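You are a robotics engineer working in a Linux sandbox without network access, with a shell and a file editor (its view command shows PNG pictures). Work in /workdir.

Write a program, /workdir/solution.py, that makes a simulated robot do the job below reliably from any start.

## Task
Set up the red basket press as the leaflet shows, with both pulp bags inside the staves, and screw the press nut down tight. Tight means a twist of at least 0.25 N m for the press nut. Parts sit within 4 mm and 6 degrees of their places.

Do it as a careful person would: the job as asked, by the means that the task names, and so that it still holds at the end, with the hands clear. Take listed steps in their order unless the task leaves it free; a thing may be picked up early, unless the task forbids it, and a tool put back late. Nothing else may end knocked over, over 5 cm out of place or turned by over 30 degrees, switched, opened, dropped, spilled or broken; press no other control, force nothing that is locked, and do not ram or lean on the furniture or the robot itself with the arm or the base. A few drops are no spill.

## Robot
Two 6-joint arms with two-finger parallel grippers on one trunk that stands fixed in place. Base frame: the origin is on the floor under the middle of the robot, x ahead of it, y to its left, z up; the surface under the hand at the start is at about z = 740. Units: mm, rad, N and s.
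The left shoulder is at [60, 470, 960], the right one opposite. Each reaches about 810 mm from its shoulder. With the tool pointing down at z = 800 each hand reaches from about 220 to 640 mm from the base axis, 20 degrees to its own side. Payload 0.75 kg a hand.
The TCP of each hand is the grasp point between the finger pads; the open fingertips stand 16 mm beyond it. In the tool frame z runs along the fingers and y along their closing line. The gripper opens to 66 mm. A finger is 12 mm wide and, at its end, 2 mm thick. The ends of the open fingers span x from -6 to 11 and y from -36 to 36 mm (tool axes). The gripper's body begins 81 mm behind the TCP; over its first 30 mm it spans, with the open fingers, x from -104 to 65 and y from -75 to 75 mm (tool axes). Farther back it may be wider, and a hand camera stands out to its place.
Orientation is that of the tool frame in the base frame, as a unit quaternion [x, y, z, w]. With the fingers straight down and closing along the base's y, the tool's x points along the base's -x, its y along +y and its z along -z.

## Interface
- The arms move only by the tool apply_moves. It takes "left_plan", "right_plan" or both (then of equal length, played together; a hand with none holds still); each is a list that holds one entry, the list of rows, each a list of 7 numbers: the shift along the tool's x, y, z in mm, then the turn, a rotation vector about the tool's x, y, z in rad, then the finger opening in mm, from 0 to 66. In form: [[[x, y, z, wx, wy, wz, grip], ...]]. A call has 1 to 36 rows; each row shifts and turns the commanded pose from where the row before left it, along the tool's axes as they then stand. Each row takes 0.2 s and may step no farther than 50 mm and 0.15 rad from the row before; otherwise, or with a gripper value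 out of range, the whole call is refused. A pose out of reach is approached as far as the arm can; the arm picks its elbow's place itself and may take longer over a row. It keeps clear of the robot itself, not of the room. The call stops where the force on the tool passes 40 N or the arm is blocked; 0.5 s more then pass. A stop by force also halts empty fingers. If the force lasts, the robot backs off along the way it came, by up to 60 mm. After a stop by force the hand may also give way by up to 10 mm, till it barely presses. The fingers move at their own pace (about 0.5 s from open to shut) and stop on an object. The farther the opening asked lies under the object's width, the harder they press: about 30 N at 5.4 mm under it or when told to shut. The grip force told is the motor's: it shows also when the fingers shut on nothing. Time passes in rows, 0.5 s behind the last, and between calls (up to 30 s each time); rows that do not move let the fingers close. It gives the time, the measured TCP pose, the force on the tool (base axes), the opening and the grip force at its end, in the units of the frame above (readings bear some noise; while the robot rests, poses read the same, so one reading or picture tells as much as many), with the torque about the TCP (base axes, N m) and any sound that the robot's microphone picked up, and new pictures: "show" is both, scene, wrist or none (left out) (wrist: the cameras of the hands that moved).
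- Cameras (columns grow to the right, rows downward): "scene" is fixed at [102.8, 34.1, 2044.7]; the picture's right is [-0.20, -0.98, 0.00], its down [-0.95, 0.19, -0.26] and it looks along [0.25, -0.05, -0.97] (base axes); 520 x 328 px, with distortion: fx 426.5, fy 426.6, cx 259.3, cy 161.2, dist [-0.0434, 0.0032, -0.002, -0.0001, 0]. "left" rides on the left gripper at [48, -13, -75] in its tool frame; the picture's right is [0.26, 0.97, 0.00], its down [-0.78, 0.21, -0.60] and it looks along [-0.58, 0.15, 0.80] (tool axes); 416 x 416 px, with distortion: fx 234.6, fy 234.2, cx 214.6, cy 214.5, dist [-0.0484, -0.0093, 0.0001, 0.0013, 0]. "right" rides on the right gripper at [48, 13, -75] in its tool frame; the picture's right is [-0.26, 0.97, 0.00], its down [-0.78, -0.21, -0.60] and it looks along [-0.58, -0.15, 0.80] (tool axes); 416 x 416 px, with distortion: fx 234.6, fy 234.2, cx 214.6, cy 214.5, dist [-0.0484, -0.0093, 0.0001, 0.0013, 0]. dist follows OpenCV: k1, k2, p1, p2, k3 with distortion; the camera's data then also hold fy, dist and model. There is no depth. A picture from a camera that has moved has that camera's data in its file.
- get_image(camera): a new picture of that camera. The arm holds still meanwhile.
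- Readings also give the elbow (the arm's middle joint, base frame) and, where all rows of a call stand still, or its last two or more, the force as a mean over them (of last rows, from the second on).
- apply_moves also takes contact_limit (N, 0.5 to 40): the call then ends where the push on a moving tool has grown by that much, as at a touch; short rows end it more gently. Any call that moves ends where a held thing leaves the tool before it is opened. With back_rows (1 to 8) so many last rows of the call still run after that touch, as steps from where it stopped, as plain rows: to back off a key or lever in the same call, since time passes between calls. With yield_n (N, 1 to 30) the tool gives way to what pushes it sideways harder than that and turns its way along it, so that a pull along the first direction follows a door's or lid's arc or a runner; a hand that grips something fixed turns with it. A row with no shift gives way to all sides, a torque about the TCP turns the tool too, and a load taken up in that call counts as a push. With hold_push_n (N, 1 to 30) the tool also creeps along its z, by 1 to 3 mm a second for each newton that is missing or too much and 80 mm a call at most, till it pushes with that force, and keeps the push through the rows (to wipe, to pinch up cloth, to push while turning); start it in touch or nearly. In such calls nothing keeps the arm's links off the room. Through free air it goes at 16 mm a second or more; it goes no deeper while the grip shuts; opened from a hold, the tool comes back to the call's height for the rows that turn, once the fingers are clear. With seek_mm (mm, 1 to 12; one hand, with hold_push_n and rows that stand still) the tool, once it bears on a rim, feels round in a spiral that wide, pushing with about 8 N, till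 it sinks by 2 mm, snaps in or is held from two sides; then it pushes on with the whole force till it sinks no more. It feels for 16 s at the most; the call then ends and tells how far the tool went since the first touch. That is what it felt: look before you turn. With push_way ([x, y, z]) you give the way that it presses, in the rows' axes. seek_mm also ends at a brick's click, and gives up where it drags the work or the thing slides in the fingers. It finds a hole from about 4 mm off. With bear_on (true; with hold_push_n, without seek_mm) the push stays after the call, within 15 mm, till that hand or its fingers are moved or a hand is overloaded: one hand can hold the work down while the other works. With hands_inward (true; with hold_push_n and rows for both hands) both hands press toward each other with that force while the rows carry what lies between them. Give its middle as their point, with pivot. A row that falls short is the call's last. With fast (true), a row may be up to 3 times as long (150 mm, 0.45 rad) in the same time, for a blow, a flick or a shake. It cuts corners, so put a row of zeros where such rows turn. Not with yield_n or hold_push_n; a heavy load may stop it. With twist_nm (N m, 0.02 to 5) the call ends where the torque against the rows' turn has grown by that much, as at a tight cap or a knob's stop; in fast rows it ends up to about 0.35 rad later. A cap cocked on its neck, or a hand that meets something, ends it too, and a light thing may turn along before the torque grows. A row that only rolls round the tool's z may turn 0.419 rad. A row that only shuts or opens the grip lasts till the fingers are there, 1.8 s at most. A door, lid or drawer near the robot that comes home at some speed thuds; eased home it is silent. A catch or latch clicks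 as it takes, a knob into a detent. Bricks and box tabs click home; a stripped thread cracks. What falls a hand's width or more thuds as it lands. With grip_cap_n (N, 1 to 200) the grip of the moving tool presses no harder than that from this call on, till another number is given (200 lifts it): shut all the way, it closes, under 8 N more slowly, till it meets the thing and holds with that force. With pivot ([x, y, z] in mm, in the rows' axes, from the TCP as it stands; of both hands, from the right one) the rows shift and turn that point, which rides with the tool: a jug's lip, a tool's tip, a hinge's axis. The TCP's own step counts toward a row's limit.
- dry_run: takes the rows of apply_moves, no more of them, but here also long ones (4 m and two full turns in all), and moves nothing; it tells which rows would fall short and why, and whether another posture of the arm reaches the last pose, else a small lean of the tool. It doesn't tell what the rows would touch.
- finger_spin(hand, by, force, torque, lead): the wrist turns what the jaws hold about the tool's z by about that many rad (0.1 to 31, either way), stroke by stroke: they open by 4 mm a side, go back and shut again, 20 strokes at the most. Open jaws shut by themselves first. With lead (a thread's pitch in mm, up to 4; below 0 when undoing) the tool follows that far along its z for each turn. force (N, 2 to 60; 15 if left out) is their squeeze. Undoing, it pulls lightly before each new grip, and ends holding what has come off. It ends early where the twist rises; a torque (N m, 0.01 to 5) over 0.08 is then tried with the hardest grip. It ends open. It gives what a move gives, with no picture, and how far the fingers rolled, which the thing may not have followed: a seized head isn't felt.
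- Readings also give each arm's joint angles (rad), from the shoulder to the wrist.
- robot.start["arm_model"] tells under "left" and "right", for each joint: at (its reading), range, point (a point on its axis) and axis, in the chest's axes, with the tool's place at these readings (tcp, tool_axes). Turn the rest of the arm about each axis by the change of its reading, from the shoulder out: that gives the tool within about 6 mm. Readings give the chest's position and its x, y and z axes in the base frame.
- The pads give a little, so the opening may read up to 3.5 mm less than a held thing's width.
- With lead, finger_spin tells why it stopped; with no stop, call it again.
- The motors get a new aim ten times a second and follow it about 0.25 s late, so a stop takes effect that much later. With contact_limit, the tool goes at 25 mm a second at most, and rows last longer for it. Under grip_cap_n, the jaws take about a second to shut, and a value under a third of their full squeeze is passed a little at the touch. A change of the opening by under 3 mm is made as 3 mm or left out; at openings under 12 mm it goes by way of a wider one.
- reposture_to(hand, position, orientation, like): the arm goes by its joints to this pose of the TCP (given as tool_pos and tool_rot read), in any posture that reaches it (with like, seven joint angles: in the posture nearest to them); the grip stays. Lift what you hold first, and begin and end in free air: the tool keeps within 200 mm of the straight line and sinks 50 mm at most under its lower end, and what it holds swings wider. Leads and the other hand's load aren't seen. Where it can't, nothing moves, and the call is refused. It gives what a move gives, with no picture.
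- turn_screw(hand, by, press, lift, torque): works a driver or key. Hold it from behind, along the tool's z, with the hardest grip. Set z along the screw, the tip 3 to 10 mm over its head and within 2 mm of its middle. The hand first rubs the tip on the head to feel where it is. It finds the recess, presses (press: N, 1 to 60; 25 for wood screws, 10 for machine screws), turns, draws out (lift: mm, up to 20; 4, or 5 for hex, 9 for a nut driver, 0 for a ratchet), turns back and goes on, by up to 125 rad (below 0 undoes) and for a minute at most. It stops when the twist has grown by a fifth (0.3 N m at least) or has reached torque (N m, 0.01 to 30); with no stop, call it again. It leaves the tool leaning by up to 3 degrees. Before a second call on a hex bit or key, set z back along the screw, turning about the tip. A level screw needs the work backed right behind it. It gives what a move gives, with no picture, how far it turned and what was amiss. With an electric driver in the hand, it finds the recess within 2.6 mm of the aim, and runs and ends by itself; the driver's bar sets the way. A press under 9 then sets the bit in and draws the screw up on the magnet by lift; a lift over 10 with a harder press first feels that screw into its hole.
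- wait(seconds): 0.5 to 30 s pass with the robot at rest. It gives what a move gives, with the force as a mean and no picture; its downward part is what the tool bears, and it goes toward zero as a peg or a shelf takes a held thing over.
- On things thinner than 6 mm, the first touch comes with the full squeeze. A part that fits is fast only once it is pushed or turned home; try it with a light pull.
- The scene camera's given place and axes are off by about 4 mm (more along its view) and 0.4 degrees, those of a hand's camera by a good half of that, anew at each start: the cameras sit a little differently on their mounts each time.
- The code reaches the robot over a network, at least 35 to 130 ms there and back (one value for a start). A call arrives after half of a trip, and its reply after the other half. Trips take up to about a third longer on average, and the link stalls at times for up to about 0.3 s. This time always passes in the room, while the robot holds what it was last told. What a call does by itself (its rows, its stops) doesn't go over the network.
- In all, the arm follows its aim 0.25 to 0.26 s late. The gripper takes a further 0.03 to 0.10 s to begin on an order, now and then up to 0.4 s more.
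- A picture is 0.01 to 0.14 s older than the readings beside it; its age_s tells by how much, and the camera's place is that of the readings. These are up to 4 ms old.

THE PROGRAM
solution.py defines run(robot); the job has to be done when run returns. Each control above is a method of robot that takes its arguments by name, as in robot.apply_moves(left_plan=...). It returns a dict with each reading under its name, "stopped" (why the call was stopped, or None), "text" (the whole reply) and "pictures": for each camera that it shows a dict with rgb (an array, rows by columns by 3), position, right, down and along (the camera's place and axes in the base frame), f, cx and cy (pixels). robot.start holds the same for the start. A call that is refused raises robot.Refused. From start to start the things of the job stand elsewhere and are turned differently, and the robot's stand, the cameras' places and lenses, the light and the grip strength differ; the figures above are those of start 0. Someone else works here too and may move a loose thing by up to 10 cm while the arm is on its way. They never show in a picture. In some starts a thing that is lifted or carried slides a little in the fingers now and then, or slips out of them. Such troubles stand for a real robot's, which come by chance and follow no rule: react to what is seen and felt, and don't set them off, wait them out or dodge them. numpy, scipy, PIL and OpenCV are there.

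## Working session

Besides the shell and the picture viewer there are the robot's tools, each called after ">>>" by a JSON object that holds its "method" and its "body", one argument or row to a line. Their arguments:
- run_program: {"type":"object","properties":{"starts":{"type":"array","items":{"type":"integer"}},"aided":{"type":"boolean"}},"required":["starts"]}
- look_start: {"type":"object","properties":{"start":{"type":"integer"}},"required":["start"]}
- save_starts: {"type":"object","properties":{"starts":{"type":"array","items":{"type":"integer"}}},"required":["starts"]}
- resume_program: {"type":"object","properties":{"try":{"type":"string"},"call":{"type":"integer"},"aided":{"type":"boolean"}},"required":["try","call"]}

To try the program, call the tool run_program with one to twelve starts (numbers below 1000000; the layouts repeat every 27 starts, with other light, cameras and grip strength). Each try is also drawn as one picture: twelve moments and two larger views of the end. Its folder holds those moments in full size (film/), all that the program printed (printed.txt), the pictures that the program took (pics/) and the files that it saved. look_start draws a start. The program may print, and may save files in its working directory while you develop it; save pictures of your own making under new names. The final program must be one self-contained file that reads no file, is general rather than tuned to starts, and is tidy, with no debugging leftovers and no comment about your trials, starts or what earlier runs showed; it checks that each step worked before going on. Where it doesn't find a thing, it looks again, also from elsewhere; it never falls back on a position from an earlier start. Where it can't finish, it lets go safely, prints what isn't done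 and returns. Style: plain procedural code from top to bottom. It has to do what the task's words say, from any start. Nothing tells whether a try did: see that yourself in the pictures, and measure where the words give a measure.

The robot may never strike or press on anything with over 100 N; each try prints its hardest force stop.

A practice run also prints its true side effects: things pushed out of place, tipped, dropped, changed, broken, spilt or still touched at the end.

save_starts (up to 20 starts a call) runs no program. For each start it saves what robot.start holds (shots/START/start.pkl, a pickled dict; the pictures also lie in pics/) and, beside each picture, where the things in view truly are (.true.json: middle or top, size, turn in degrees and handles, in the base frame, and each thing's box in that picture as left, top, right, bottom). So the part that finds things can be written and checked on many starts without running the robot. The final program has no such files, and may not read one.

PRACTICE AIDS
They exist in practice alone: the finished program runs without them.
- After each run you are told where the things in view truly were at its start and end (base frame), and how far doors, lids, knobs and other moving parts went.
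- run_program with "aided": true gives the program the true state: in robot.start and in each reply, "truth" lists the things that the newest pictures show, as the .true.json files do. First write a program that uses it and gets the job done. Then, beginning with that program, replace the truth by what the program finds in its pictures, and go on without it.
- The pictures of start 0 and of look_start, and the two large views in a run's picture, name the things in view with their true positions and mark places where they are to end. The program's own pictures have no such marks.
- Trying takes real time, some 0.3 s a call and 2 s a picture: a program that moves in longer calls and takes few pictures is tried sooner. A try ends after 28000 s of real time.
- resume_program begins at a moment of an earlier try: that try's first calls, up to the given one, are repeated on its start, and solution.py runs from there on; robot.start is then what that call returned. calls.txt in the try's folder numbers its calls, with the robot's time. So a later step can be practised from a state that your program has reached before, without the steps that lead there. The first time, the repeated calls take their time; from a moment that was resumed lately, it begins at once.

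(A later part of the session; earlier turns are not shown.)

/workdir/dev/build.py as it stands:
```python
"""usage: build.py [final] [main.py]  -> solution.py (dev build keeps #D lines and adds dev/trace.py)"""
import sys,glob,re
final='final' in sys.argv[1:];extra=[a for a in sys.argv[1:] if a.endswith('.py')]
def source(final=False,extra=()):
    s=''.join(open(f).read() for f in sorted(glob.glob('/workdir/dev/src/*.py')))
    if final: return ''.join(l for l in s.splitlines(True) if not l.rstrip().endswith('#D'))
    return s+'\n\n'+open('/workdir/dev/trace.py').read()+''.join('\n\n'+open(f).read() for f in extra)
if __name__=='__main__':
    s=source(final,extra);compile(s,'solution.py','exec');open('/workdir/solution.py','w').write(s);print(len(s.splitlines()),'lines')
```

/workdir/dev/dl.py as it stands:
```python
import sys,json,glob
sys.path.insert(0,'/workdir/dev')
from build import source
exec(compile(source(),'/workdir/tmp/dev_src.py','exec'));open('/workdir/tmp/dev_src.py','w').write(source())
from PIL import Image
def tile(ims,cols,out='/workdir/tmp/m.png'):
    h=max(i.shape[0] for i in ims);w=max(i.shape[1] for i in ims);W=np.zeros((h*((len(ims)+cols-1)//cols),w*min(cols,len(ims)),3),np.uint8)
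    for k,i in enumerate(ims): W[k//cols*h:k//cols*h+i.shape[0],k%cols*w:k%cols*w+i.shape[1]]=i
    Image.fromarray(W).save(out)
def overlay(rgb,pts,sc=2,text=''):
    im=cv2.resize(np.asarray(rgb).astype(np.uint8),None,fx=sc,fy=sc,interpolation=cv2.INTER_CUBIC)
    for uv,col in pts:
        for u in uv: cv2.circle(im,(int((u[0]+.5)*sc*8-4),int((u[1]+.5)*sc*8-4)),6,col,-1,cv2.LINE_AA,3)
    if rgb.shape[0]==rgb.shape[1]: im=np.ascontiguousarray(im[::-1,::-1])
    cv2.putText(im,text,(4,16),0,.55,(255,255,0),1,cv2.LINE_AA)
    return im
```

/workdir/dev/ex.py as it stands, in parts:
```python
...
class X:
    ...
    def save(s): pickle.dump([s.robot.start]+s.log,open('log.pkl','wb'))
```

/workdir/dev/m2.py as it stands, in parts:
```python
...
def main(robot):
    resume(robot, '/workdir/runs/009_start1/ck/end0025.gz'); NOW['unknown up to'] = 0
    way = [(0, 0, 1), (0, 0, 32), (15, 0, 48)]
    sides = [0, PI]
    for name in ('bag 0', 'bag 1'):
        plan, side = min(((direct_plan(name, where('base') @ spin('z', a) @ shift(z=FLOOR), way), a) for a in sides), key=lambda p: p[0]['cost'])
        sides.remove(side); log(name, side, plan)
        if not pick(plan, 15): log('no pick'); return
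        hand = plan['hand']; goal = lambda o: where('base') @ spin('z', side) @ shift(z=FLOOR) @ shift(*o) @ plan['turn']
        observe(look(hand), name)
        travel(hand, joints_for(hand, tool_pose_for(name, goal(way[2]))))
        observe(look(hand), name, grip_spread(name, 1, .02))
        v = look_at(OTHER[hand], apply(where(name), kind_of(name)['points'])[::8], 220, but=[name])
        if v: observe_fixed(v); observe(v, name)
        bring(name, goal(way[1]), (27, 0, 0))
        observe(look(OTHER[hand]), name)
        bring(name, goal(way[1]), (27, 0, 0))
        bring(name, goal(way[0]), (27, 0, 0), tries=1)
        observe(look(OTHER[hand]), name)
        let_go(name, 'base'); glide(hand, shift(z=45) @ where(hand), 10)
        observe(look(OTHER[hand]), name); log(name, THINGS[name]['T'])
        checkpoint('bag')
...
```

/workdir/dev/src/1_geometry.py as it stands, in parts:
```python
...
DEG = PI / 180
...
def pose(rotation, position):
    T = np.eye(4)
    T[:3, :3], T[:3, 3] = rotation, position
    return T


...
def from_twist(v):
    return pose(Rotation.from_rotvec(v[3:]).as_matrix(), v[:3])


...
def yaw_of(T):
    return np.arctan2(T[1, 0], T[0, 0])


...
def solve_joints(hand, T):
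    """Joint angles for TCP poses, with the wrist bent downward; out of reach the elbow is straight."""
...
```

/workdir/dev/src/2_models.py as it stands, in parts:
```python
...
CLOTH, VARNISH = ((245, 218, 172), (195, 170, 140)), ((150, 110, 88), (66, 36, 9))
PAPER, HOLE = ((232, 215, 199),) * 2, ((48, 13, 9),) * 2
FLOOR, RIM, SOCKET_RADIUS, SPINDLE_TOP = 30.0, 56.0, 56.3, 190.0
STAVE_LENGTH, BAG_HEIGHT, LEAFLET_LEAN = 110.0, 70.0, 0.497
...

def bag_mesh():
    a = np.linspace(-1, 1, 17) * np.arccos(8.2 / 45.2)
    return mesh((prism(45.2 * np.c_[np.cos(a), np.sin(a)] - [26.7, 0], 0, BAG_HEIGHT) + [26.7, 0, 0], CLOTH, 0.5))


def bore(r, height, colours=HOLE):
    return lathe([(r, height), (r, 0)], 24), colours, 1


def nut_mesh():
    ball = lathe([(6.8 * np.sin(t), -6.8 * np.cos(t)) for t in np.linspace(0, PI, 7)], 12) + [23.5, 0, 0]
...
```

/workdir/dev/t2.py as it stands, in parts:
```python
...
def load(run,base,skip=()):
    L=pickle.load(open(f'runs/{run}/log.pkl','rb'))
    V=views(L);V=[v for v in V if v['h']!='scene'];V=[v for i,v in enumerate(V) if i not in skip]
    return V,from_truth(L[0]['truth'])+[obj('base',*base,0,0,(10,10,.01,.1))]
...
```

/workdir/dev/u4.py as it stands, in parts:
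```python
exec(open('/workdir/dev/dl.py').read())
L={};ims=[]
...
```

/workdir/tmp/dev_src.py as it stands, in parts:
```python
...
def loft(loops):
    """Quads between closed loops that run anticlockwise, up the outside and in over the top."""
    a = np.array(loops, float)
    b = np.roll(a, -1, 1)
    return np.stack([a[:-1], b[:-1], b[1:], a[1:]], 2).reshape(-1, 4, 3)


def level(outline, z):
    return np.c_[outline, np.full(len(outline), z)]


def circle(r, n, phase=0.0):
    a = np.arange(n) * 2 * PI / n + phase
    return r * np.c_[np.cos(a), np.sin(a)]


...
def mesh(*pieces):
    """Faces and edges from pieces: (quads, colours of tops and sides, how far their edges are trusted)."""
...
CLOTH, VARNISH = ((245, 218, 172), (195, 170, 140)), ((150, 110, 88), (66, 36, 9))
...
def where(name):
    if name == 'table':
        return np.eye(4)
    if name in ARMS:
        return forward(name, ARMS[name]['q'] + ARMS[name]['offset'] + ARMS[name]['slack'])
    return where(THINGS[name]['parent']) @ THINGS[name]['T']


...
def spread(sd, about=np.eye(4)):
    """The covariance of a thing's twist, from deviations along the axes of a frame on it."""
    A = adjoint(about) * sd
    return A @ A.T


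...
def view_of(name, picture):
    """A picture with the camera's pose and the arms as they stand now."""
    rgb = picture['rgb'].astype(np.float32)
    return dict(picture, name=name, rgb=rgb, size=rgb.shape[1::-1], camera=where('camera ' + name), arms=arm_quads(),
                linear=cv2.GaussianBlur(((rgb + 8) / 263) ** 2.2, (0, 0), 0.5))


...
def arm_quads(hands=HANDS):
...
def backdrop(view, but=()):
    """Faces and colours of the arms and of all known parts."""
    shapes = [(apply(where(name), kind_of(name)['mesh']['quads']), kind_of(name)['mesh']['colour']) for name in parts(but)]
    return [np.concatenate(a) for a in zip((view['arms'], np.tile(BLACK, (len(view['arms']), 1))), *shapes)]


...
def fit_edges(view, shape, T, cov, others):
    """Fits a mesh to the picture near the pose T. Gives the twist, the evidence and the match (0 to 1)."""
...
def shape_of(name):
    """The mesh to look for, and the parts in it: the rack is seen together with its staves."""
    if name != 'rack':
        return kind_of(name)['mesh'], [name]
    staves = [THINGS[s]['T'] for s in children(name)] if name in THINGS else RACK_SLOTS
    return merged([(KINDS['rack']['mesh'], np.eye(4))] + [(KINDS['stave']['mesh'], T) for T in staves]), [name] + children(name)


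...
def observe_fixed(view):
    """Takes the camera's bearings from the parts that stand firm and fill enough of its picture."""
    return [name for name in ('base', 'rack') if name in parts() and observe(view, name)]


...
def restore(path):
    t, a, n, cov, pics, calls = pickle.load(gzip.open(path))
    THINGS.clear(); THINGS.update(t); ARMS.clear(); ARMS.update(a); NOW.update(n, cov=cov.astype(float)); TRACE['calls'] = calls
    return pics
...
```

>>> {"method": "resume_program", "body": {
  "try": "runs/009_start1",
  "call": 25
}}

```text
start 1: the program ran to its end; ended at 109 s after 31 calls; force stops 0; side effects: none; picture: runs/010_start1/film.png
truly, at the start (base frame, mm): oak stave middle [329.0, 205.0, 803.0], turned -94.0 degrees; oak stave middle [325.0, 155.0, 803.0], turned -94.0 degrees; oak stave middle [321.0, 105.0, 803.0], turned -94.0 degrees; oak stave middle [395.0, 200.0, 803.0], turned -94.0 degrees; oak stave middle [391.0, 150.0, 803.0], turned -94.0 degrees; oak stave middle [387.0, 100.0, 803.0], turned -94.0 degrees; oak stave middle [460.0, 195.0, 803.0], turned -94.0 degrees; oak stave middle [456.0, 145.0, 803.0], turned -94.0 degrees; oak stave middle [453.0, 95.0, 803.0], turned -94.0 degrees; oak stave middle [526.0, 190.0, 803.0], turned -94.0 degrees; oak stave middle [522.0, 140.0, 803.0], turned -94.0 degrees; oak stave middle [518.0, 90.0, 803.0], turned -94.0 degrees; pulp bag middle [352.0, -37.0, 775.0], turned 169.0 degrees; pulp bag middle [397.0, -171.0, 775.0], turned -94.0 degrees; iron hoop middle [511.0, -324.0, 751.0], turned -97.0 degrees; pressing plate middle [361.0, -298.0, 765.0], turned 69.0 degrees
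truly, at the end (base frame, mm): oak stave middle [329.0, 205.0, 803.0], turned -94.0 degrees; oak stave middle [325.0, 155.0, 803.0], turned -94.0 degrees; oak stave middle [321.0, 105.0, 803.0], turned -94.0 degrees; oak stave middle [395.0, 200.0, 803.0], turned -94.0 degrees; oak stave middle [391.0, 150.0, 803.0], turned -94.0 degrees; oak stave middle [387.0, 100.0, 803.0], turned -94.0 degrees; oak stave middle [460.0, 195.0, 803.0], turned -94.0 degrees; oak stave middle [456.0, 145.0, 803.0], turned -94.0 degrees; oak stave middle [453.0, 95.0, 803.0], turned -94.0 degrees; oak stave middle [526.0, 190.0, 803.0], turned -94.0 degrees; oak stave middle [522.0, 140.0, 803.0], turned -94.0 degrees; oak stave middle [518.0, 90.0, 803.0], turned -94.0 degrees; pulp bag middle [494.0, -101.0, 805.0], turned 90.0 degrees; pulp bag middle [397.0, -171.0, 775.0], turned -94.0 degrees; iron hoop middle [511.0, -324.0, 751.0], turned -97.0 degrees; pressing plate middle [361.0, -298.0, 765.0], turned 69.0 degrees
```

```bash
cd /workdir && cut -c1-190 runs/010_start1/log.txt; ls runs/010_start1/pics | grep png | tr '\n' ' '; head -c 600 runs/010_start1/calls.txt | tail -c 100; wc -l runs/010_start1/calls.txt
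```

```text
bag 0 3.141592653589793 {'cost': np.float64(2.3231992533114774), 'name': 'bag 0', 'hand': 'right', 'grip': array([[-0.  ,  1.  ,  0.  , 26.19],
       [ 0.94,  0.  , -0.34, 14.7 ],
       [-0.34,  0.  , -0.94, 63.29],
       [ 0.  ,  0.  ,  0.  ,  1.  ]]), 'width': np.float64(35.97627855276568), 'turn': array([[1., 0., 0., 0.],
       [0., 1., 0., 0.],
       [0., 0., 1., 0.],
       [0., 0., 0., 1.]])}
  travel right 1 [ 0.85  0.81  1.07  0.32  1.35 -1.93]
   move#26 right 26 lag [  4.2   6.9 -19.4  21.6   8.5  -8.2] at [360.6 -44.  838.1] F [-0.6 -1.7  0.9] gap 50.2  
  picture #27 ['right']
   fit right base None
   fit right rack n=45 sh=0.05 m=0.73 s=0.1 [ 0.07  0.5   0.38  0.06 -0.02  0.02] 
   fit right bag 0 n=180 sh=0.83 m=0.63 s=8.5 [ 3.46 -1.28 -0.77  0.32 -0.05  8.66] 
   move#28 right 7 lag [ 2.8  0.3 -0.6  2.5 -6.2 -9.9] at [359.7 -42.9 832.9] F [-2.3 -3.1  0.4] gap 50.2  
   move#29 right 1 lag [  2.9 -20.2   7.4   2.8   3.3  -3.5] at [359.6 -41.9 830.7] F [ 2.8  3.2 -0.4] gap 50.2  
   move#30 right 1 lag [  2.8 -13.3   4.8  -0.1   3.7   5.8] at [358.8 -41.9 833.9] F [ 3.6  3.7 -0.6] gap 50.2  
   move#31 right 1 lag [  2.6 -10.9  -8.2  -5.7   0.9   6.9] at [358.8 -41.5 835.8] F [ 0.2 -1.  -2. ] gap 50.2  
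   settle right 4 [ 0.99 -0.19  0.45]
   move#32 right 8 lag [ 2.4 15.8 13.1  0.3 -6.6 -3.9] at [360.9 -40.6 807.6] F [ 0.2 -1.4  0.1] gap 50.2  
   move#33 right 1 lag [-4.1 12.6  5.5  4.   1.7  4.8] at [359.9 -41.2 803.8] F [1.1 0.3 0.7] gap 50.2  
   settle right 1 [-0.15 -0.5  -0.63]
   move#34 right 2 lag [-2.8 10.2  4.1  2.4  2.8  5.4] at [359.9 -41.4 803.5] F [-0.2  0.7  3.5] gap 36.9 {'grip_cap_n': 15} 
  shut right bag 0 36.9 35.97627855276568 [ 0.17  0.52  0.61 -0.   -0.    0.  ] 13.8
   move#35 right 8 lag [ -2.2 -25.7 -11.5   0.8   5.9   7.1] at [359.2 -43.7 835. ] F [ 0.3  1.1 -2.7] gap 36.9  
  picture #36 ['right']
   fit right base None
   fit right rack n=46 sh=0.05 m=0.73 s=0.2 [ 0.19  0.21  0.32  0.05  0.03 -0.02] 
   fit right bag 0 n=212 sh=0.84 m=0.67 s=5.0 [-1.24 -2.79 -2.43  0.3   0.93  1.05] 
  travel right 3 [ 0.61  0.6   1.31  0.33  1.01 -1.  ]
   move#37 right 22 lag [ 1.2 21.   5.1 -7.1 -9.8  3.1] at [ 472.  -120.8  889.7] F [-0.3  0.1  0.6] gap 36.9  
  picture #38 ['right']
   fit right base n=317 sh=0.35 m=0.63 s=1.8 [-1.26 -0.42 -0.37 -0.    0.05  0.04] 
   fit right rack n=58 sh=0.06 m=0.78 s=0.8 [ 0.09  0.15  0.58  0.09  0.02 -0.03] 
   fit right bag 0 n=205 sh=0.82 m=0.67 s=0.7 [-0.05 -0.18 -0.54 -0.24 -0.05  0.22] 
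  travel left 1 [-0.91  0.55  1.47  0.04  0.39  0.32]
   move#39 left 21 lag [ -0.5   5.6 -27.1 -31.3  -5.4  23.2] at [430.9  -5.1 896.4] F [-1.4  2.7  1.4] gap 66.1  
  picture #40 ['left']
   fit left base n=371 sh=0.41 m=0.68 s=2.7 [ 0.56  1.14  0.94  0.1  -0.19 -0.02] 
   fit left rack None
   fit left bag 0 n=145 sh=0.91 m=0.32 s=2.4 [ 0.3   0.11  0.41 -0.14 -0.12  0.09] NO
   move#41 right 6 lag [ -4.2  11.  -14.5  -7.5   7.2   7.1] at [ 486.1 -119.3  867.5] F [-4.3 -2.2 -1.1] gap 36.9  
   move#42 right 1 lag [-3.1  8.2 -4.4 -4.4  1.2  6.9] at [ 487.2 -119.5  868.7] F [-2.9 -2.9 -1.2] gap 36.9  
   move#43 right 1 lag [ -3.3 -12.7  10.5  -1.6  -3.5   6.9] at [ 487.1 -119.9  868. ] F [ 3.3  1.2 -1.5] gap 36.9  
   settle right 2 [-0.17 -0.16  0.63]
  picture #44 ['left']
   fit left base n=367 sh=0.41 m=0.67 s=3.0 [-0.26  0.38 -0.3   0.07 -0.02 -0.02] 
   fit left rack None
   fit left bag 0 n=121 sh=0.79 m=0.30 s=4.9 [ 0.42  0.49  0.6  -0.11 -0.12  0.1 ] NO
   move#45 right 1 lag [ -1.8 -12.    7.1   0.1   0.7   6.6] at [ 487.4 -120.3  867.6] F [ 3.8  3.2 -2. ] gap 36.9  
   move#46 right 1 lag [  4.8 -11.6  -7.1   2.7  -0.3  -4.3] at [ 487.5 -121.9  867.5] F [ 0.9  0.1 -3. ] gap 36.9  
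   move#47 right 1 lag [  4.9  -9.  -10.9   7.3   2.9 -11.4] at [ 488.1 -121.8  868. ] F [ 0.5  0.3 -2.5] gap 36.9  
   move#48 right 1 lag [ 4.4  9.2 -8.2 -2.3  2.4  1.8] at [ 486.9 -120.2  868.2] F [-1.8 -2.1 -1.6] gap 36.9  
   settle right 3 [ 0.16 -0.2   0.34]
   move#49 right 8 lag [ 3.2 18.2  6.5 -3.7  0.2  4.2] at [ 487.4 -118.8  842.2] F [-0.5  0.  -0.3] gap 36.9  
   move#50 right 1 lag [ 2.6  7.6 -3.1 -3.  -1.9 12.1] at [ 486.8 -119.7  837.6] F [-3.1 -2.  -1.2] gap 36.9  
   settle right 1 [ 0.08 -0.49  0.05]
  picture #51 ['left']
   fit left base n=373 sh=0.41 m=0.66 s=0.8 [ 0.13  0.19  0.05  0.04 -0.01  0.01] 
   fit left rack None
   fit left bag 0 n=74 sh=0.51 m=0.61 s=9.9 [-0.36  0.77  1.58 -0.05  0.07  0.01] 
   move#52 right 2 lag [ 2.8  4.9  5.2 -2.8 -7.1 -1.9] at [ 488.  -119.5  839.3] F [-3.1 -2.2 -1.2] gap 44.8  
   move#53 right 10 lag [  1.7 -18.9   0.8  -1.3  -1.4   0.9] at [ 488.3 -118.6  881.8] F [ 0.3  0.5 -1.5] gap 44.8  
  picture #54 ['left']
   fit left base n=377 sh=0.42 m=0.68 s=1.0 [ 0.08  0.19 -0.04  0.04 -0.    0.01] 
   fit left rack None
   fit left bag 0 n=77 sh=0.53 m=0.79 s=4.7 [ 0.1  -0.73 -4.11 -0.99  0.03  0.46] 
bag 0 [[-1.    0.02 -0.    0.22]
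 [-0.02 -1.   -0.02  0.73]
 [-0.   -0.02  1.   28.32]
 [ 0.    0.    0.    1.  ]]
CHECKPOINT bag 54
bag 1 0 {'cost': np.float64(6.136527279935322), 'name': 'bag 1', 'hand': 'right', 'grip': array([[ -0.  ,  -1.  ,   0.  ,  26.49],
       [ -0.91,   0.  ,   0.42, -12.43],
       [ -0.42,   0.  ,  -0.91,  63.46],
       [  0.  ,   0.  ,   0.  ,   1.  ]]), 'width': np.float64(36.58819221043842), 'turn': array([[1., 0., 0., 0.],
       [0., 1., 0., 0.],
       [0., 0., 1., 0.],
       [0., 0., 0., 1.]])}
  travel right 2 [ 0.57  0.34  1.94  0.57  0.62 -1.27]
   move#55 right 10 lag [ -5.6   6.4   8.9 -14.5   5.7  13.1] at [ 392.  -180.5  843.9] F [1.2 0.8 0.2] gap 50.5  
  picture #56 ['right']
   fit right base n=231 sh=0.26 m=0.74 s=2.7 [-0.9   0.63  0.56  0.15  0.13  0.03] 
   fit right rack n=193 sh=0.21 m=0.77 s=0.6 [-0.19 -0.05  0.32  0.02  0.01  0.04] 
   fit right bag 1 n=168 sh=0.81 m=0.55 s=0.6 [-2.94 -1.74 -0.04 -0.08 -0.14  0.31] NO
no pick
END calls 56 real 41 cpu 4
CHECKPOINT end 56
037_right.png 047_right.png 050_right.png 053_left.png 057_left.png 066_left.png 069_left.png 072_right.png 1 s apply_moves
26 67.7 s apply_moves
27 67.8 s get_image
28 70.0 s apply_moves
29 70.9 s apply_move56 runs/010_start1/calls.txt
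```

```bash
cd /workdir && cat > dev/ov.py <<'E'
"""ov.py RUN [-s scale] [-c cols] [-z name] calls... : fits drawn on the pictures (green ok, red not); -z zooms on that thing"""
import sys,pickle,glob,cv2,numpy as np
from PIL import Image
a=sys.argv[1:];run=glob.glob('/workdir/runs/'+a.pop(0)+'*')[0];o=dict(s=1.5,c=3,z=None,w=200,raw=0)
while a and a[0].startswith('-'): k=a.pop(0)[1:];v=a.pop(0);o[k]=v if k=='z' else float(v)
log,fits=pickle.load(open(run+'/calls.pkl','rb'))
calls=[c for c,n,k,r in log if n=='get_image'];files=[f for f in sorted(glob.glob(run+'/pics/*.png'),key=lambda f:int(f.split('/')[-1].split('_')[0])) if not f.split('/')[-1].startswith('000_')][-len(calls):]
ims=[]
for c in map(int,a) if a else calls:
    f=files[calls.index(c)];rgb=np.array(Image.open(f).convert('RGB'));F=[x for x in fits if x[0]==c];sc=o['s'];off=np.zeros(2)
    if o['z']:
        Z=[x for x in F if x[2].startswith(o['z'])]
        if Z:
            w=int(o['w']);m=(Z[-1][3].min(0)+Z[-1][3].max(0))/2;off=np.clip(m-w/2,0,np.array(rgb.shape[1::-1])-w).astype(int);rgb=rgb[off[1]:off[1]+w,off[0]:off[0]+w]
    im=cv2.resize(rgb,None,fx=sc,fy=sc,interpolation=cv2.INTER_CUBIC)
    if not o['raw']:
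      for _,cam,name,uv,ok in F:
        for u in uv-off: cv2.circle(im,(int((u[0]+.5)*sc*8-4),int((u[1]+.5)*sc*8-4)),5,(0,255,0) if ok else (255,0,255),-1,cv2.LINE_AA,3)
    if 'scene' not in f: im=np.ascontiguousarray(im[::-1,::-1])
    cv2.putText(im,'#%d %s'%(c,f.split('_')[-1][:-4]),(4,16),0,.55,(255,255,0),1,cv2.LINE_AA);ims.append(im)
cols=int(o['c']);h=max(i.shape[0] for i in ims);w=max(i.shape[1] for i in ims);W=np.zeros((h*((len(ims)+cols-1)//cols),w*min(cols,len(ims)),3),np.uint8)
for k,i in enumerate(ims): W[k//cols*h:k//cols*h+i.shape[0],k%cols*w:k%cols*w+i.shape[1]]=i
Image.fromarray(W).save('/workdir/tmp/m.png')
E
python dev/ov.py 010 -s 1.25 27 38 40 51 54 56
```

```text
(no output)
```

View /workdir/tmp/m.png

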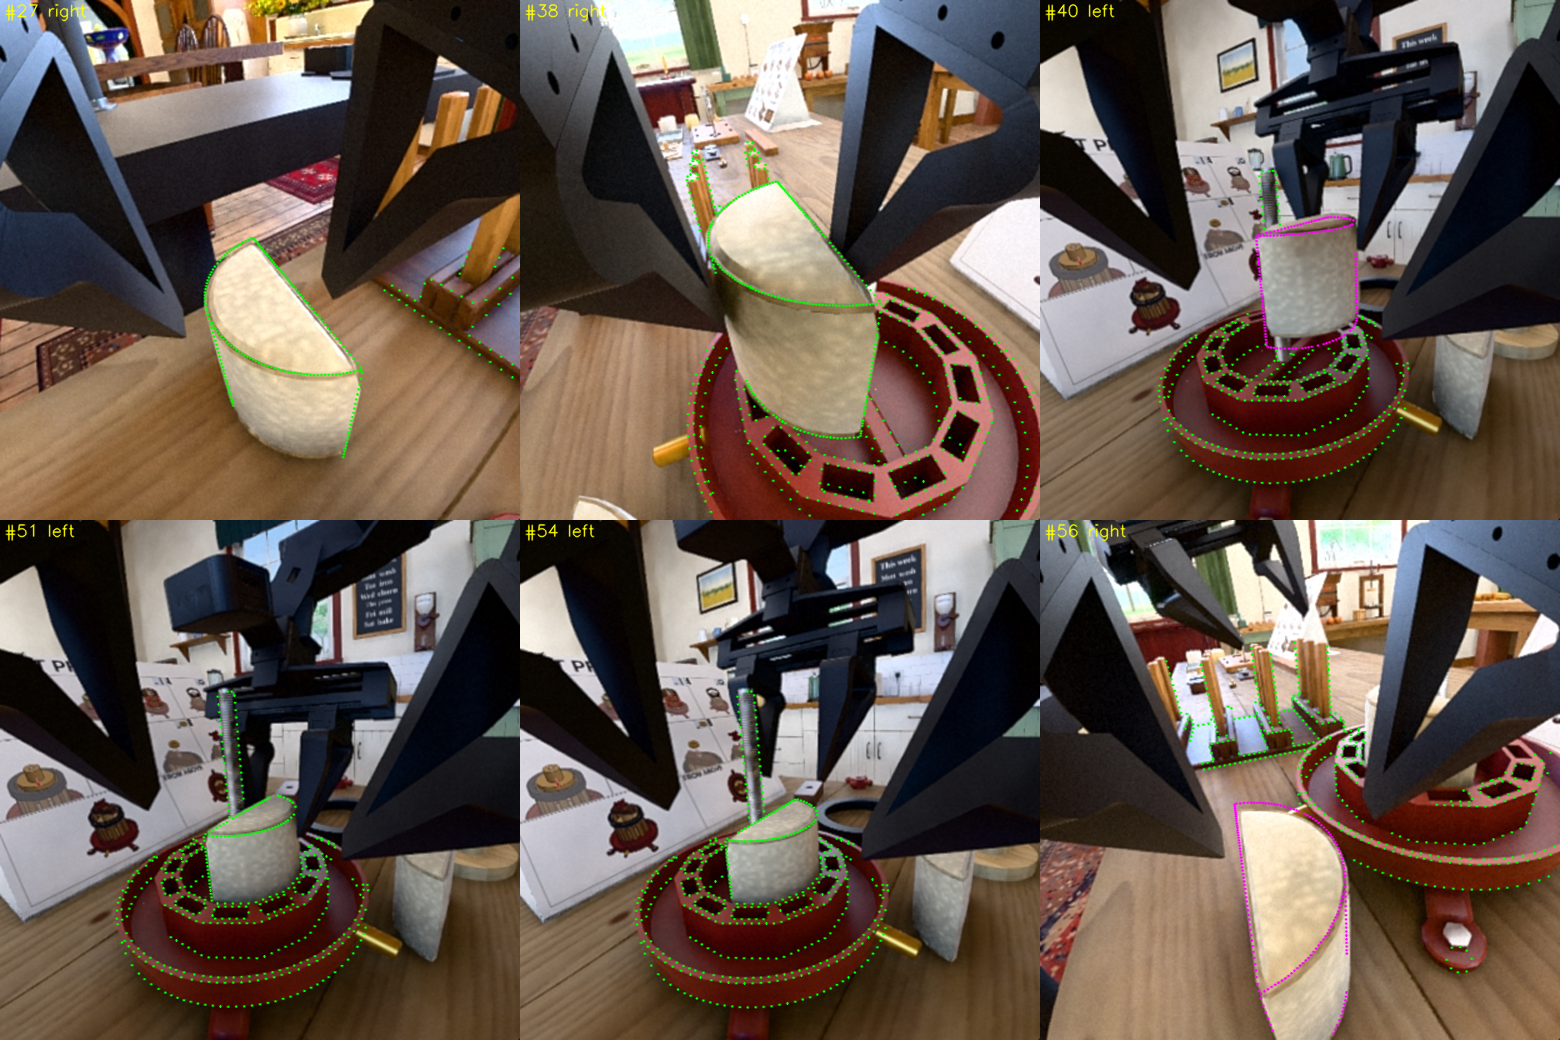

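```bash
cd /workdir && python dev/ov.py 010 -s 2.6 -z bag -w 200 -raw 1 27 40 56
```

```text
(no output)
```

View /workdir/tmp/m.png

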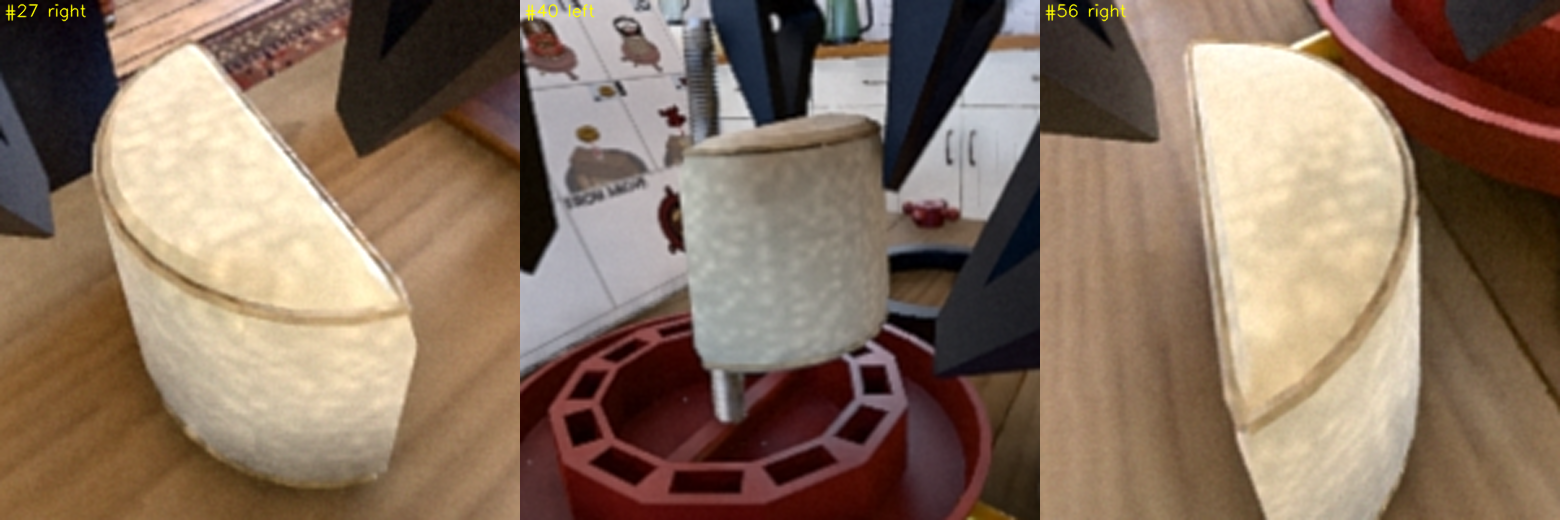

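```bash
cd /workdir && cat > dev/pf.py <<'E'
exec(open('/workdir/dev/dl.py').read())
def load_view(run,c):
    run=glob.glob('/workdir/runs/'+run+'*')[0];lg,fits=pickle.load(open(run+'/calls.pkl','rb'))
    calls=[k for k,n,_,r in lg if n=='get_image'];files=[f for f in sorted(glob.glob(run+'/pics/*.png'),key=lambda f:int(f.split('/')[-1].split('_')[0])) if not f.split('/')[-1].startswith('000_')][-len(calls):]
    pics=restore(run+'/ck/pic%04d.gz'%c);name=list(pics)[0]
    return view_of(name,dict(pics[name],rgb=np.array(Image.open(files[calls.index(c)]).convert('RGB'))))
def case(run,c,name,T=None,sd=(2,2,2,.02,.02,.03)):
    v=load_view(run,c);observe_fixed(v);v.update(camera=where('camera '+v['name']),arms=arm_quads())
    return dict(v=v,T=where(name) if T is None else T,cov=spread(sd),others=backdrop(v,shape_of(name)[1]))
def score(cases,shape,keep=False):
    out=[]
    for c in cases:
        f=fit_edges(c['v'],shape,c['T'],c['cov']*(1 if keep else .08),c['others'])
        out.append(0 if f is None else f['match'])
        if keep and f: c['T']=c['T']@from_twist(f['twist']);c['fit']=f
    return np.array(out)
def tune(cases,make,P,steps,rounds=3):
    for r in range(rounds):
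        best=score(cases,make(**P),True);print(r,best,P,flush=True);best=score(cases,make(**P)).mean()
        for k,d in steps.items():
            for sg in (1,-1):
                n=0
                while n<4:
                    Q=dict(P,**{k:round(P[k]+sg*d*(1 if r<rounds-1 else .5),3)});s=score(cases,make(**Q)).mean()
                    if s<=best: break
                    best,P,n=s,Q,n+1
                if n: break
    print(score(cases,make(**P),True),P);return P
def show(cases,w=200,sc=2.6,cols=3):
    ims=[]
    for c in cases:
        uv=c['fit']['uv'];off=np.clip((uv.min(0)+uv.max(0))/2-w/2,0,416-w).astype(int)
        ims.append(overlay(c['v']['rgb'][off[1]:off[1]+w,off[0]:off[0]+w],[(uv-off,(0,255,0))],sc))
    tile(ims,cols)
E
cat > tmp/x.py <<'E'
exec(open('/workdir/dev/pf.py').read())
C=[case('010',27,'bag 0',sd=(3,3,1,.005,.005,.1)),case('010',38,'bag 0',sd=(3,3,3,.03,.03,.03)),case('010',40,'bag 0',sd=(3,3,3,.03,.03,.03)),case('010',54,'bag 0'),case('010',56,'bag 1',sd=(3,3,1,.005,.005,.1))]
SEAM=((190,150,105),(160,125,85))
def make(top,seam,z0,z1,belly,R,flat):
    a=np.linspace(-1,1,17)*np.arccos(flat/R);o=R*np.c_[np.cos(a),np.sin(a)]-[26.7,0]
    L=lambda *p:loft([level(o*k+[26.7,0],z) for k,z in p])
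    return mesh((L((0,0),(top,0),(seam,z0)),CLOTH,.5),(L((seam,z0),(seam,z1)),SEAM,.5),(L((seam,z1),(1,belly),(1,70-belly),(seam,70-z1)),CLOTH,.5),(L((seam,70-z1),(seam,70-z0)),SEAM,.5),(L((seam,70-z0),(top,70),(0,70)),CLOTH,.5))
P=tune(C,make,dict(top=.86,seam=.96,z0=3,z1=5.5,belly=14,R=45.2,flat=8.2),dict(top=.02,seam=.01,z0=.5,z1=.5,belly=2,R=.5,flat=.5),4);show(C)
for c in C: print(c['T'][:3,3],yaw_of(c['T'])/DEG)
E
python tmp/x.py
```

```text
0 [0.74 0.68 0.66 0.78 0.59] {'top': 0.86, 'seam': 0.96, 'z0': 3, 'z1': 5.5, 'belly': 14, 'R': 45.2, 'flat': 8.2}
1 [0.75 0.72 0.7  0.82 0.73] {'top': 0.82, 'seam': 0.96, 'z0': 3, 'z1': 6.5, 'belly': 14, 'R': 45.2, 'flat': 8.2}
2 [0.74 0.74 0.69 0.82 0.75] {'top': 0.82, 'seam': 0.96, 'z0': 3, 'z1': 6.5, 'belly': 12, 'R': 45.2, 'flat': 8.2}
3 [0.77 0.74 0.7  0.83 0.79] {'top': 0.78, 'seam': 0.95, 'z0': 2.5, 'z1': 4.5, 'belly': 12, 'R': 45.2, 'flat': 8.2}
[0.78 0.74 0.72 0.83 0.79] {'top': 0.78, 'seam': 0.95, 'z0': 2.5, 'z1': 4.5, 'belly': 12, 'R': 45.45, 'flat': 8.7}
[352.21 -12.49 738.87] -102.33706063530036
[ 498.75 -105.11  827.06] 178.44394973501628
[ 495.94 -102.78  826.82] 179.13786340029316
[ 513.37 -103.52  770.76] 179.7318487200694
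[ 364.22 -171.76  738.68] -4.500389647544536
```

View /workdir/tmp/m.png

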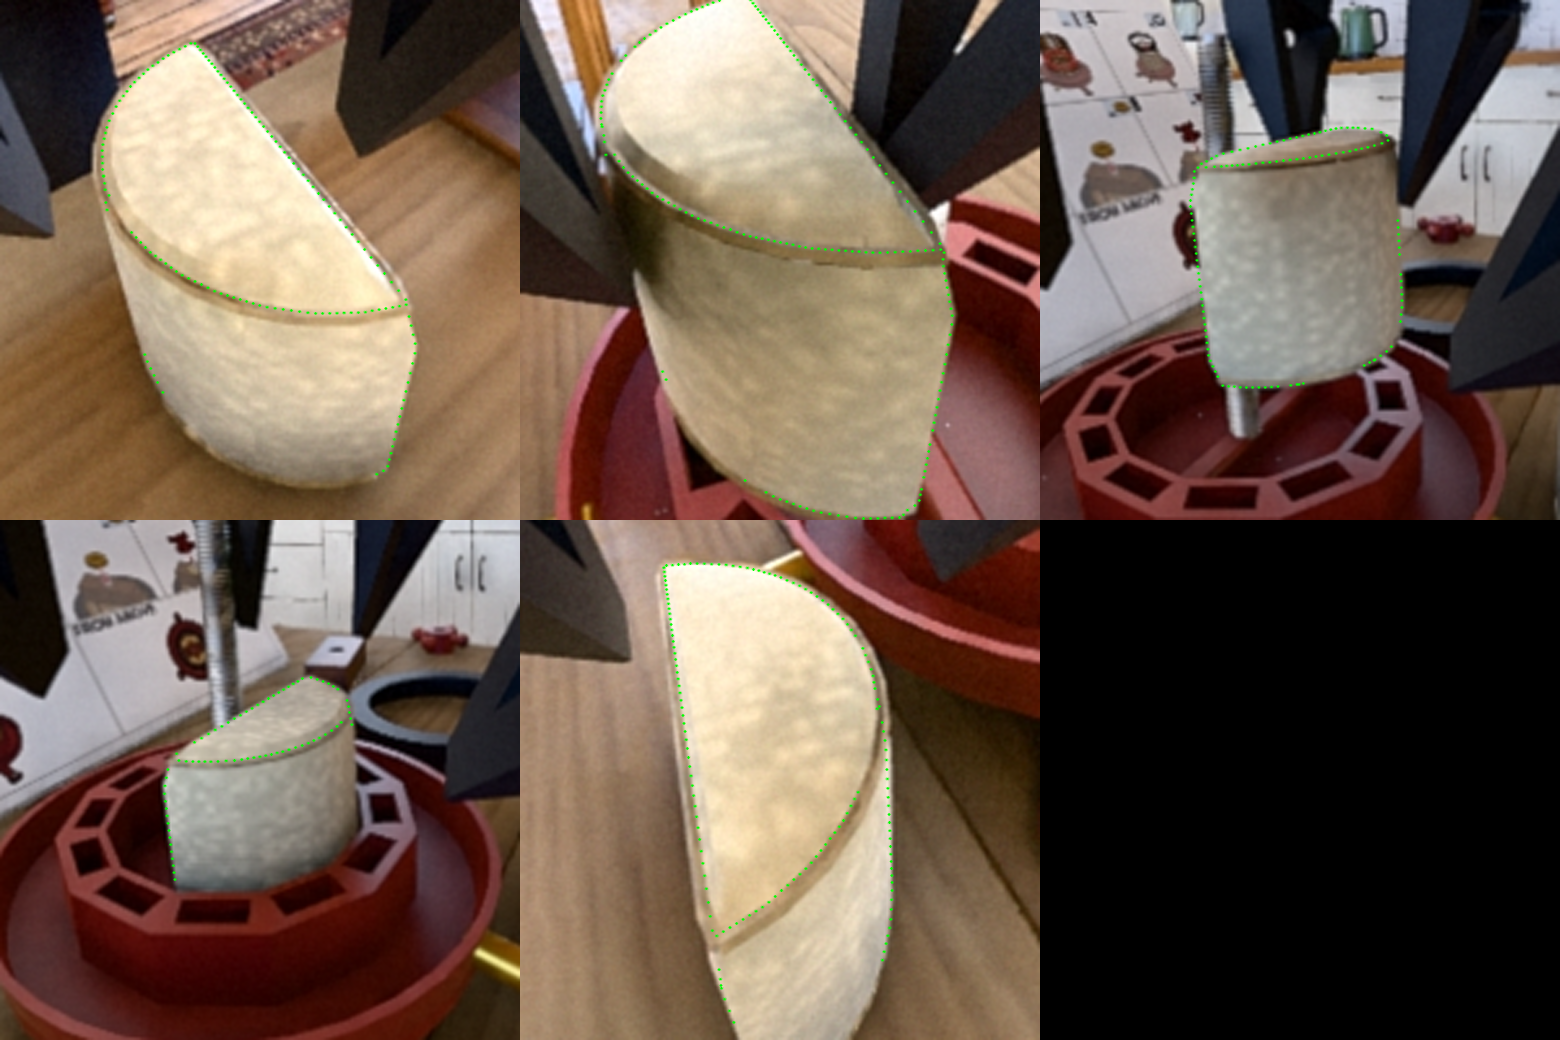

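```bash
cd /workdir && python - <<'E'
p='dev/src/2_models.py';s=open(p).read()
old=s[s.index("def bag_mesh():"):s.index("def bore(")]
new='''def bag_mesh():
    a = np.linspace(-1, 1, 17) * np.arccos(8.5 / 45.4)
    outline = 45.4 * np.c_[np.cos(a), np.sin(a)] - [26.7, 0]
    foot = [(0, 0), (0.8, 0), (0.95, 2.5), (0.95, 4.5), (1, 12)]
    loops = [level(outline * size + [26.7, 0], z) for size, z in foot + [(size, BAG_HEIGHT - z) for size, z in foot[::-1]]]
    return mesh(*[(loft(loops[a:b + 1]), colours, 0.5) for a, b, colours in
                  ((0, 2, CLOTH), (2, 3, SEAM), (3, 6, CLOTH), (6, 7, SEAM), (7, 9, CLOTH))])


'''
s=s.replace(old,new).replace("PAPER, HOLE = ((232, 215, 199),) * 2, ((48, 13, 9),) * 2","PAPER, HOLE, SEAM = ((232, 215, 199),) * 2, ((48, 13, 9),) * 2, ((165, 130, 90),) * 2")
open(p,'w').write(s)
E
cat > tmp/x.py <<'E'
exec(open('/workdir/dev/dl.py').read())
from scipy.optimize import least_squares
L=pickle.load(open('runs/009_start1/calls.pkl','rb'))[0]+pickle.load(open('runs/010_start1/calls.pkl','rb'))[0]
r0=pickle.load(open('shots/1/start.pkl','rb'))
P=lambda r,h:pose(Rotation.from_quat(r[h+'_tool_rot']).as_matrix(),r[h+'_tool_pos'])
for h in ('right',):
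    C=np.eye(4);S=[]
    for c,n,k,r in L:
        if n=='apply_moves' and h+'_plan' in k:
            for row in k[h+'_plan'][0]: Cp=C;C=C@from_twist(np.array(row[:6]))
            S.append((c,C,solve_joints(h,P(r,h))))
    f=lambda x:np.array([solve_joints(h,P(r0,h)@from_twist(x)@C)-q for c,C,q in S])
    x=least_squares(lambda x:f(x).ravel()*100,np.zeros(6),x_scale=[1,1,1,.01,.01,.01]).x;print(x*[1,1,1,1e3,1e3,1e3])
    qp=solve_joints(h,P(r0,h))
    for (c,C,q),lag in zip(S,f(x)): print(c,(lag*1e3).round(0),'moved',((q-qp)*1e3).round(0),q[1:3]);qp=q
E
python tmp/x.py
```

```text
[-1.89 -0.33  0.27 -5.45  6.87  1.35]
2 [ 11.   3.  -0. -18.  -5.  12.] moved [-1190.  -690.   802.    32.  -327. -1087.] [-0.52  1.98]
13 [ 3.  6. -4. -3. -5. -1.] moved [  819.  1183. -1284.   -44.   276.    34.] [0.66 0.69]
15 [ -4. -12.   3.  -4.  -6.   1.] moved [ -317.  -459.   950.   400.  -711. -1622.] [0.2  1.64]
17 [  1.  10. -14.   0.  -2.   9.] moved [ 714.   67. -194. -879.   95. 3834.] [0.27 1.45]
19 [ -8.  -4.   5.   5.  -2. -12.] moved [ -169.  -474.   338.   473.   176. -2071.] [-0.2   1.79]
21 [-3. -2.  4. -8. -1. 10.] moved [-450.  -71.  191.   -5.    1.  393.] [-0.27  1.98]
23 [  0.   7.  -9. -13.  -2.  -3.] moved [ -252.   779. -1096.    34.   449.  -284.] [0.5  0.88]
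25 [ 15.  -1.   2. -18.  -3.  14.] moved [ -341. -1031.  1091.     0.  -289.  -272.] [-0.53  1.97]
26 [ 3. 11. -9.  9.  2. -9.] moved [  996.  1339.  -893.   289.  -145. -1884.] [0.81 1.08]
28 [  2.   4.  -2.   9.  -6. -13.] moved [   7.   53.  -80.  -15.   72. -126.] [0.87 1.  ]
29 [  2. -17.   6.   9.  -1. -12.] moved [ -0.   0.   7.   5. -13.  -6.] [0.87 1.01]
30 [  2. -20.   4.   6.   0.  -3.] moved [ 0. -7.  3.  3.  4.  1.] [0.86 1.01]
31 [  2. -21.  -9.   1.  -1.  -1.] moved [ 0. -2. -2.  1.  3. -1.] [0.86 1.01]
32 [ 2.  5. 10.  4. -8. -9.] moved [  0.  41.  17.  -3. -64. -21.] [0.9  1.03]
33 [-4.  8.  8.  7. -4. -1.] moved [ 0.  3.  8.  1. -8.  1.] [0.9  1.03]
34 [-4.  8.  7.  7. -3. -0.] moved [-0. -0.  1.  0. -1. -1.] [0.9  1.03]
35 [ -4. -29.  -6.   6.  -1.   1.] moved [ -1. -42. -28.  -7.  82.  25.] [0.86 1.01]
37 [ -2.   4.   6.   6. -11.  -5.] moved [-255. -271.  311.   51. -402. 1045.] [0.59 1.32]
41 [ -7.   6. -15.   1.  -1.  -1.] moved [-10.  69. -47.  -3. -18. -18.] [0.66 1.27]
42 [ -7.   4. -11.  -1.  -2.   1.] moved [ -1.   3. -10.  -3.  10.  10.] [0.66 1.26]
43 [ -8. -17.   4.  -0.  -7.   3.] moved [ 0.  1.  0. -3.  1.  0.] [0.66 1.26]
45 [ -6. -19.   3.   2.  -4.   4.] moved [-2. -1.  4.  4. -4.  0.] [0.66 1.26]
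46 [  0. -21. -11.   4.  -6.  -5.] moved [-1. -0. -1. -8.  5. 11.] [0.66 1.26]
47 [  2. -20. -14.   9.  -2. -12.] moved [-0. -3.  4.  0. -7. -3.] [0.66 1.27]
48 [  4.  -1. -16.   4.  -2.  -5.] moved [  1.   2.  -3.  10.   4. -13.] [0.66 1.26]
49 [ 4.  8. -3.  2. -2. -3.] moved [  1.  34.  32.  17. -72. -32.] [0.69 1.3 ]
50 [  4.   6. -13.   2.  -4.   5.] moved [ 0. 11. -5. -6.  6.  2.] [0.7  1.29]
52 [  4.   3.  -5.   2. -10.  -2.] moved [-0.  3. -8.  0.  5.  7.] [0.71 1.28]
53 [  2. -21.  -7.   3.  -5.   1.] moved [  1. -51. -59. -23. 107.  47.] [0.65 1.22]
55 [-4. -4.  3. -3. -0.  7.] moved [ -23. -310.  718.  265. -436. -299.] [0.35 1.94]
```

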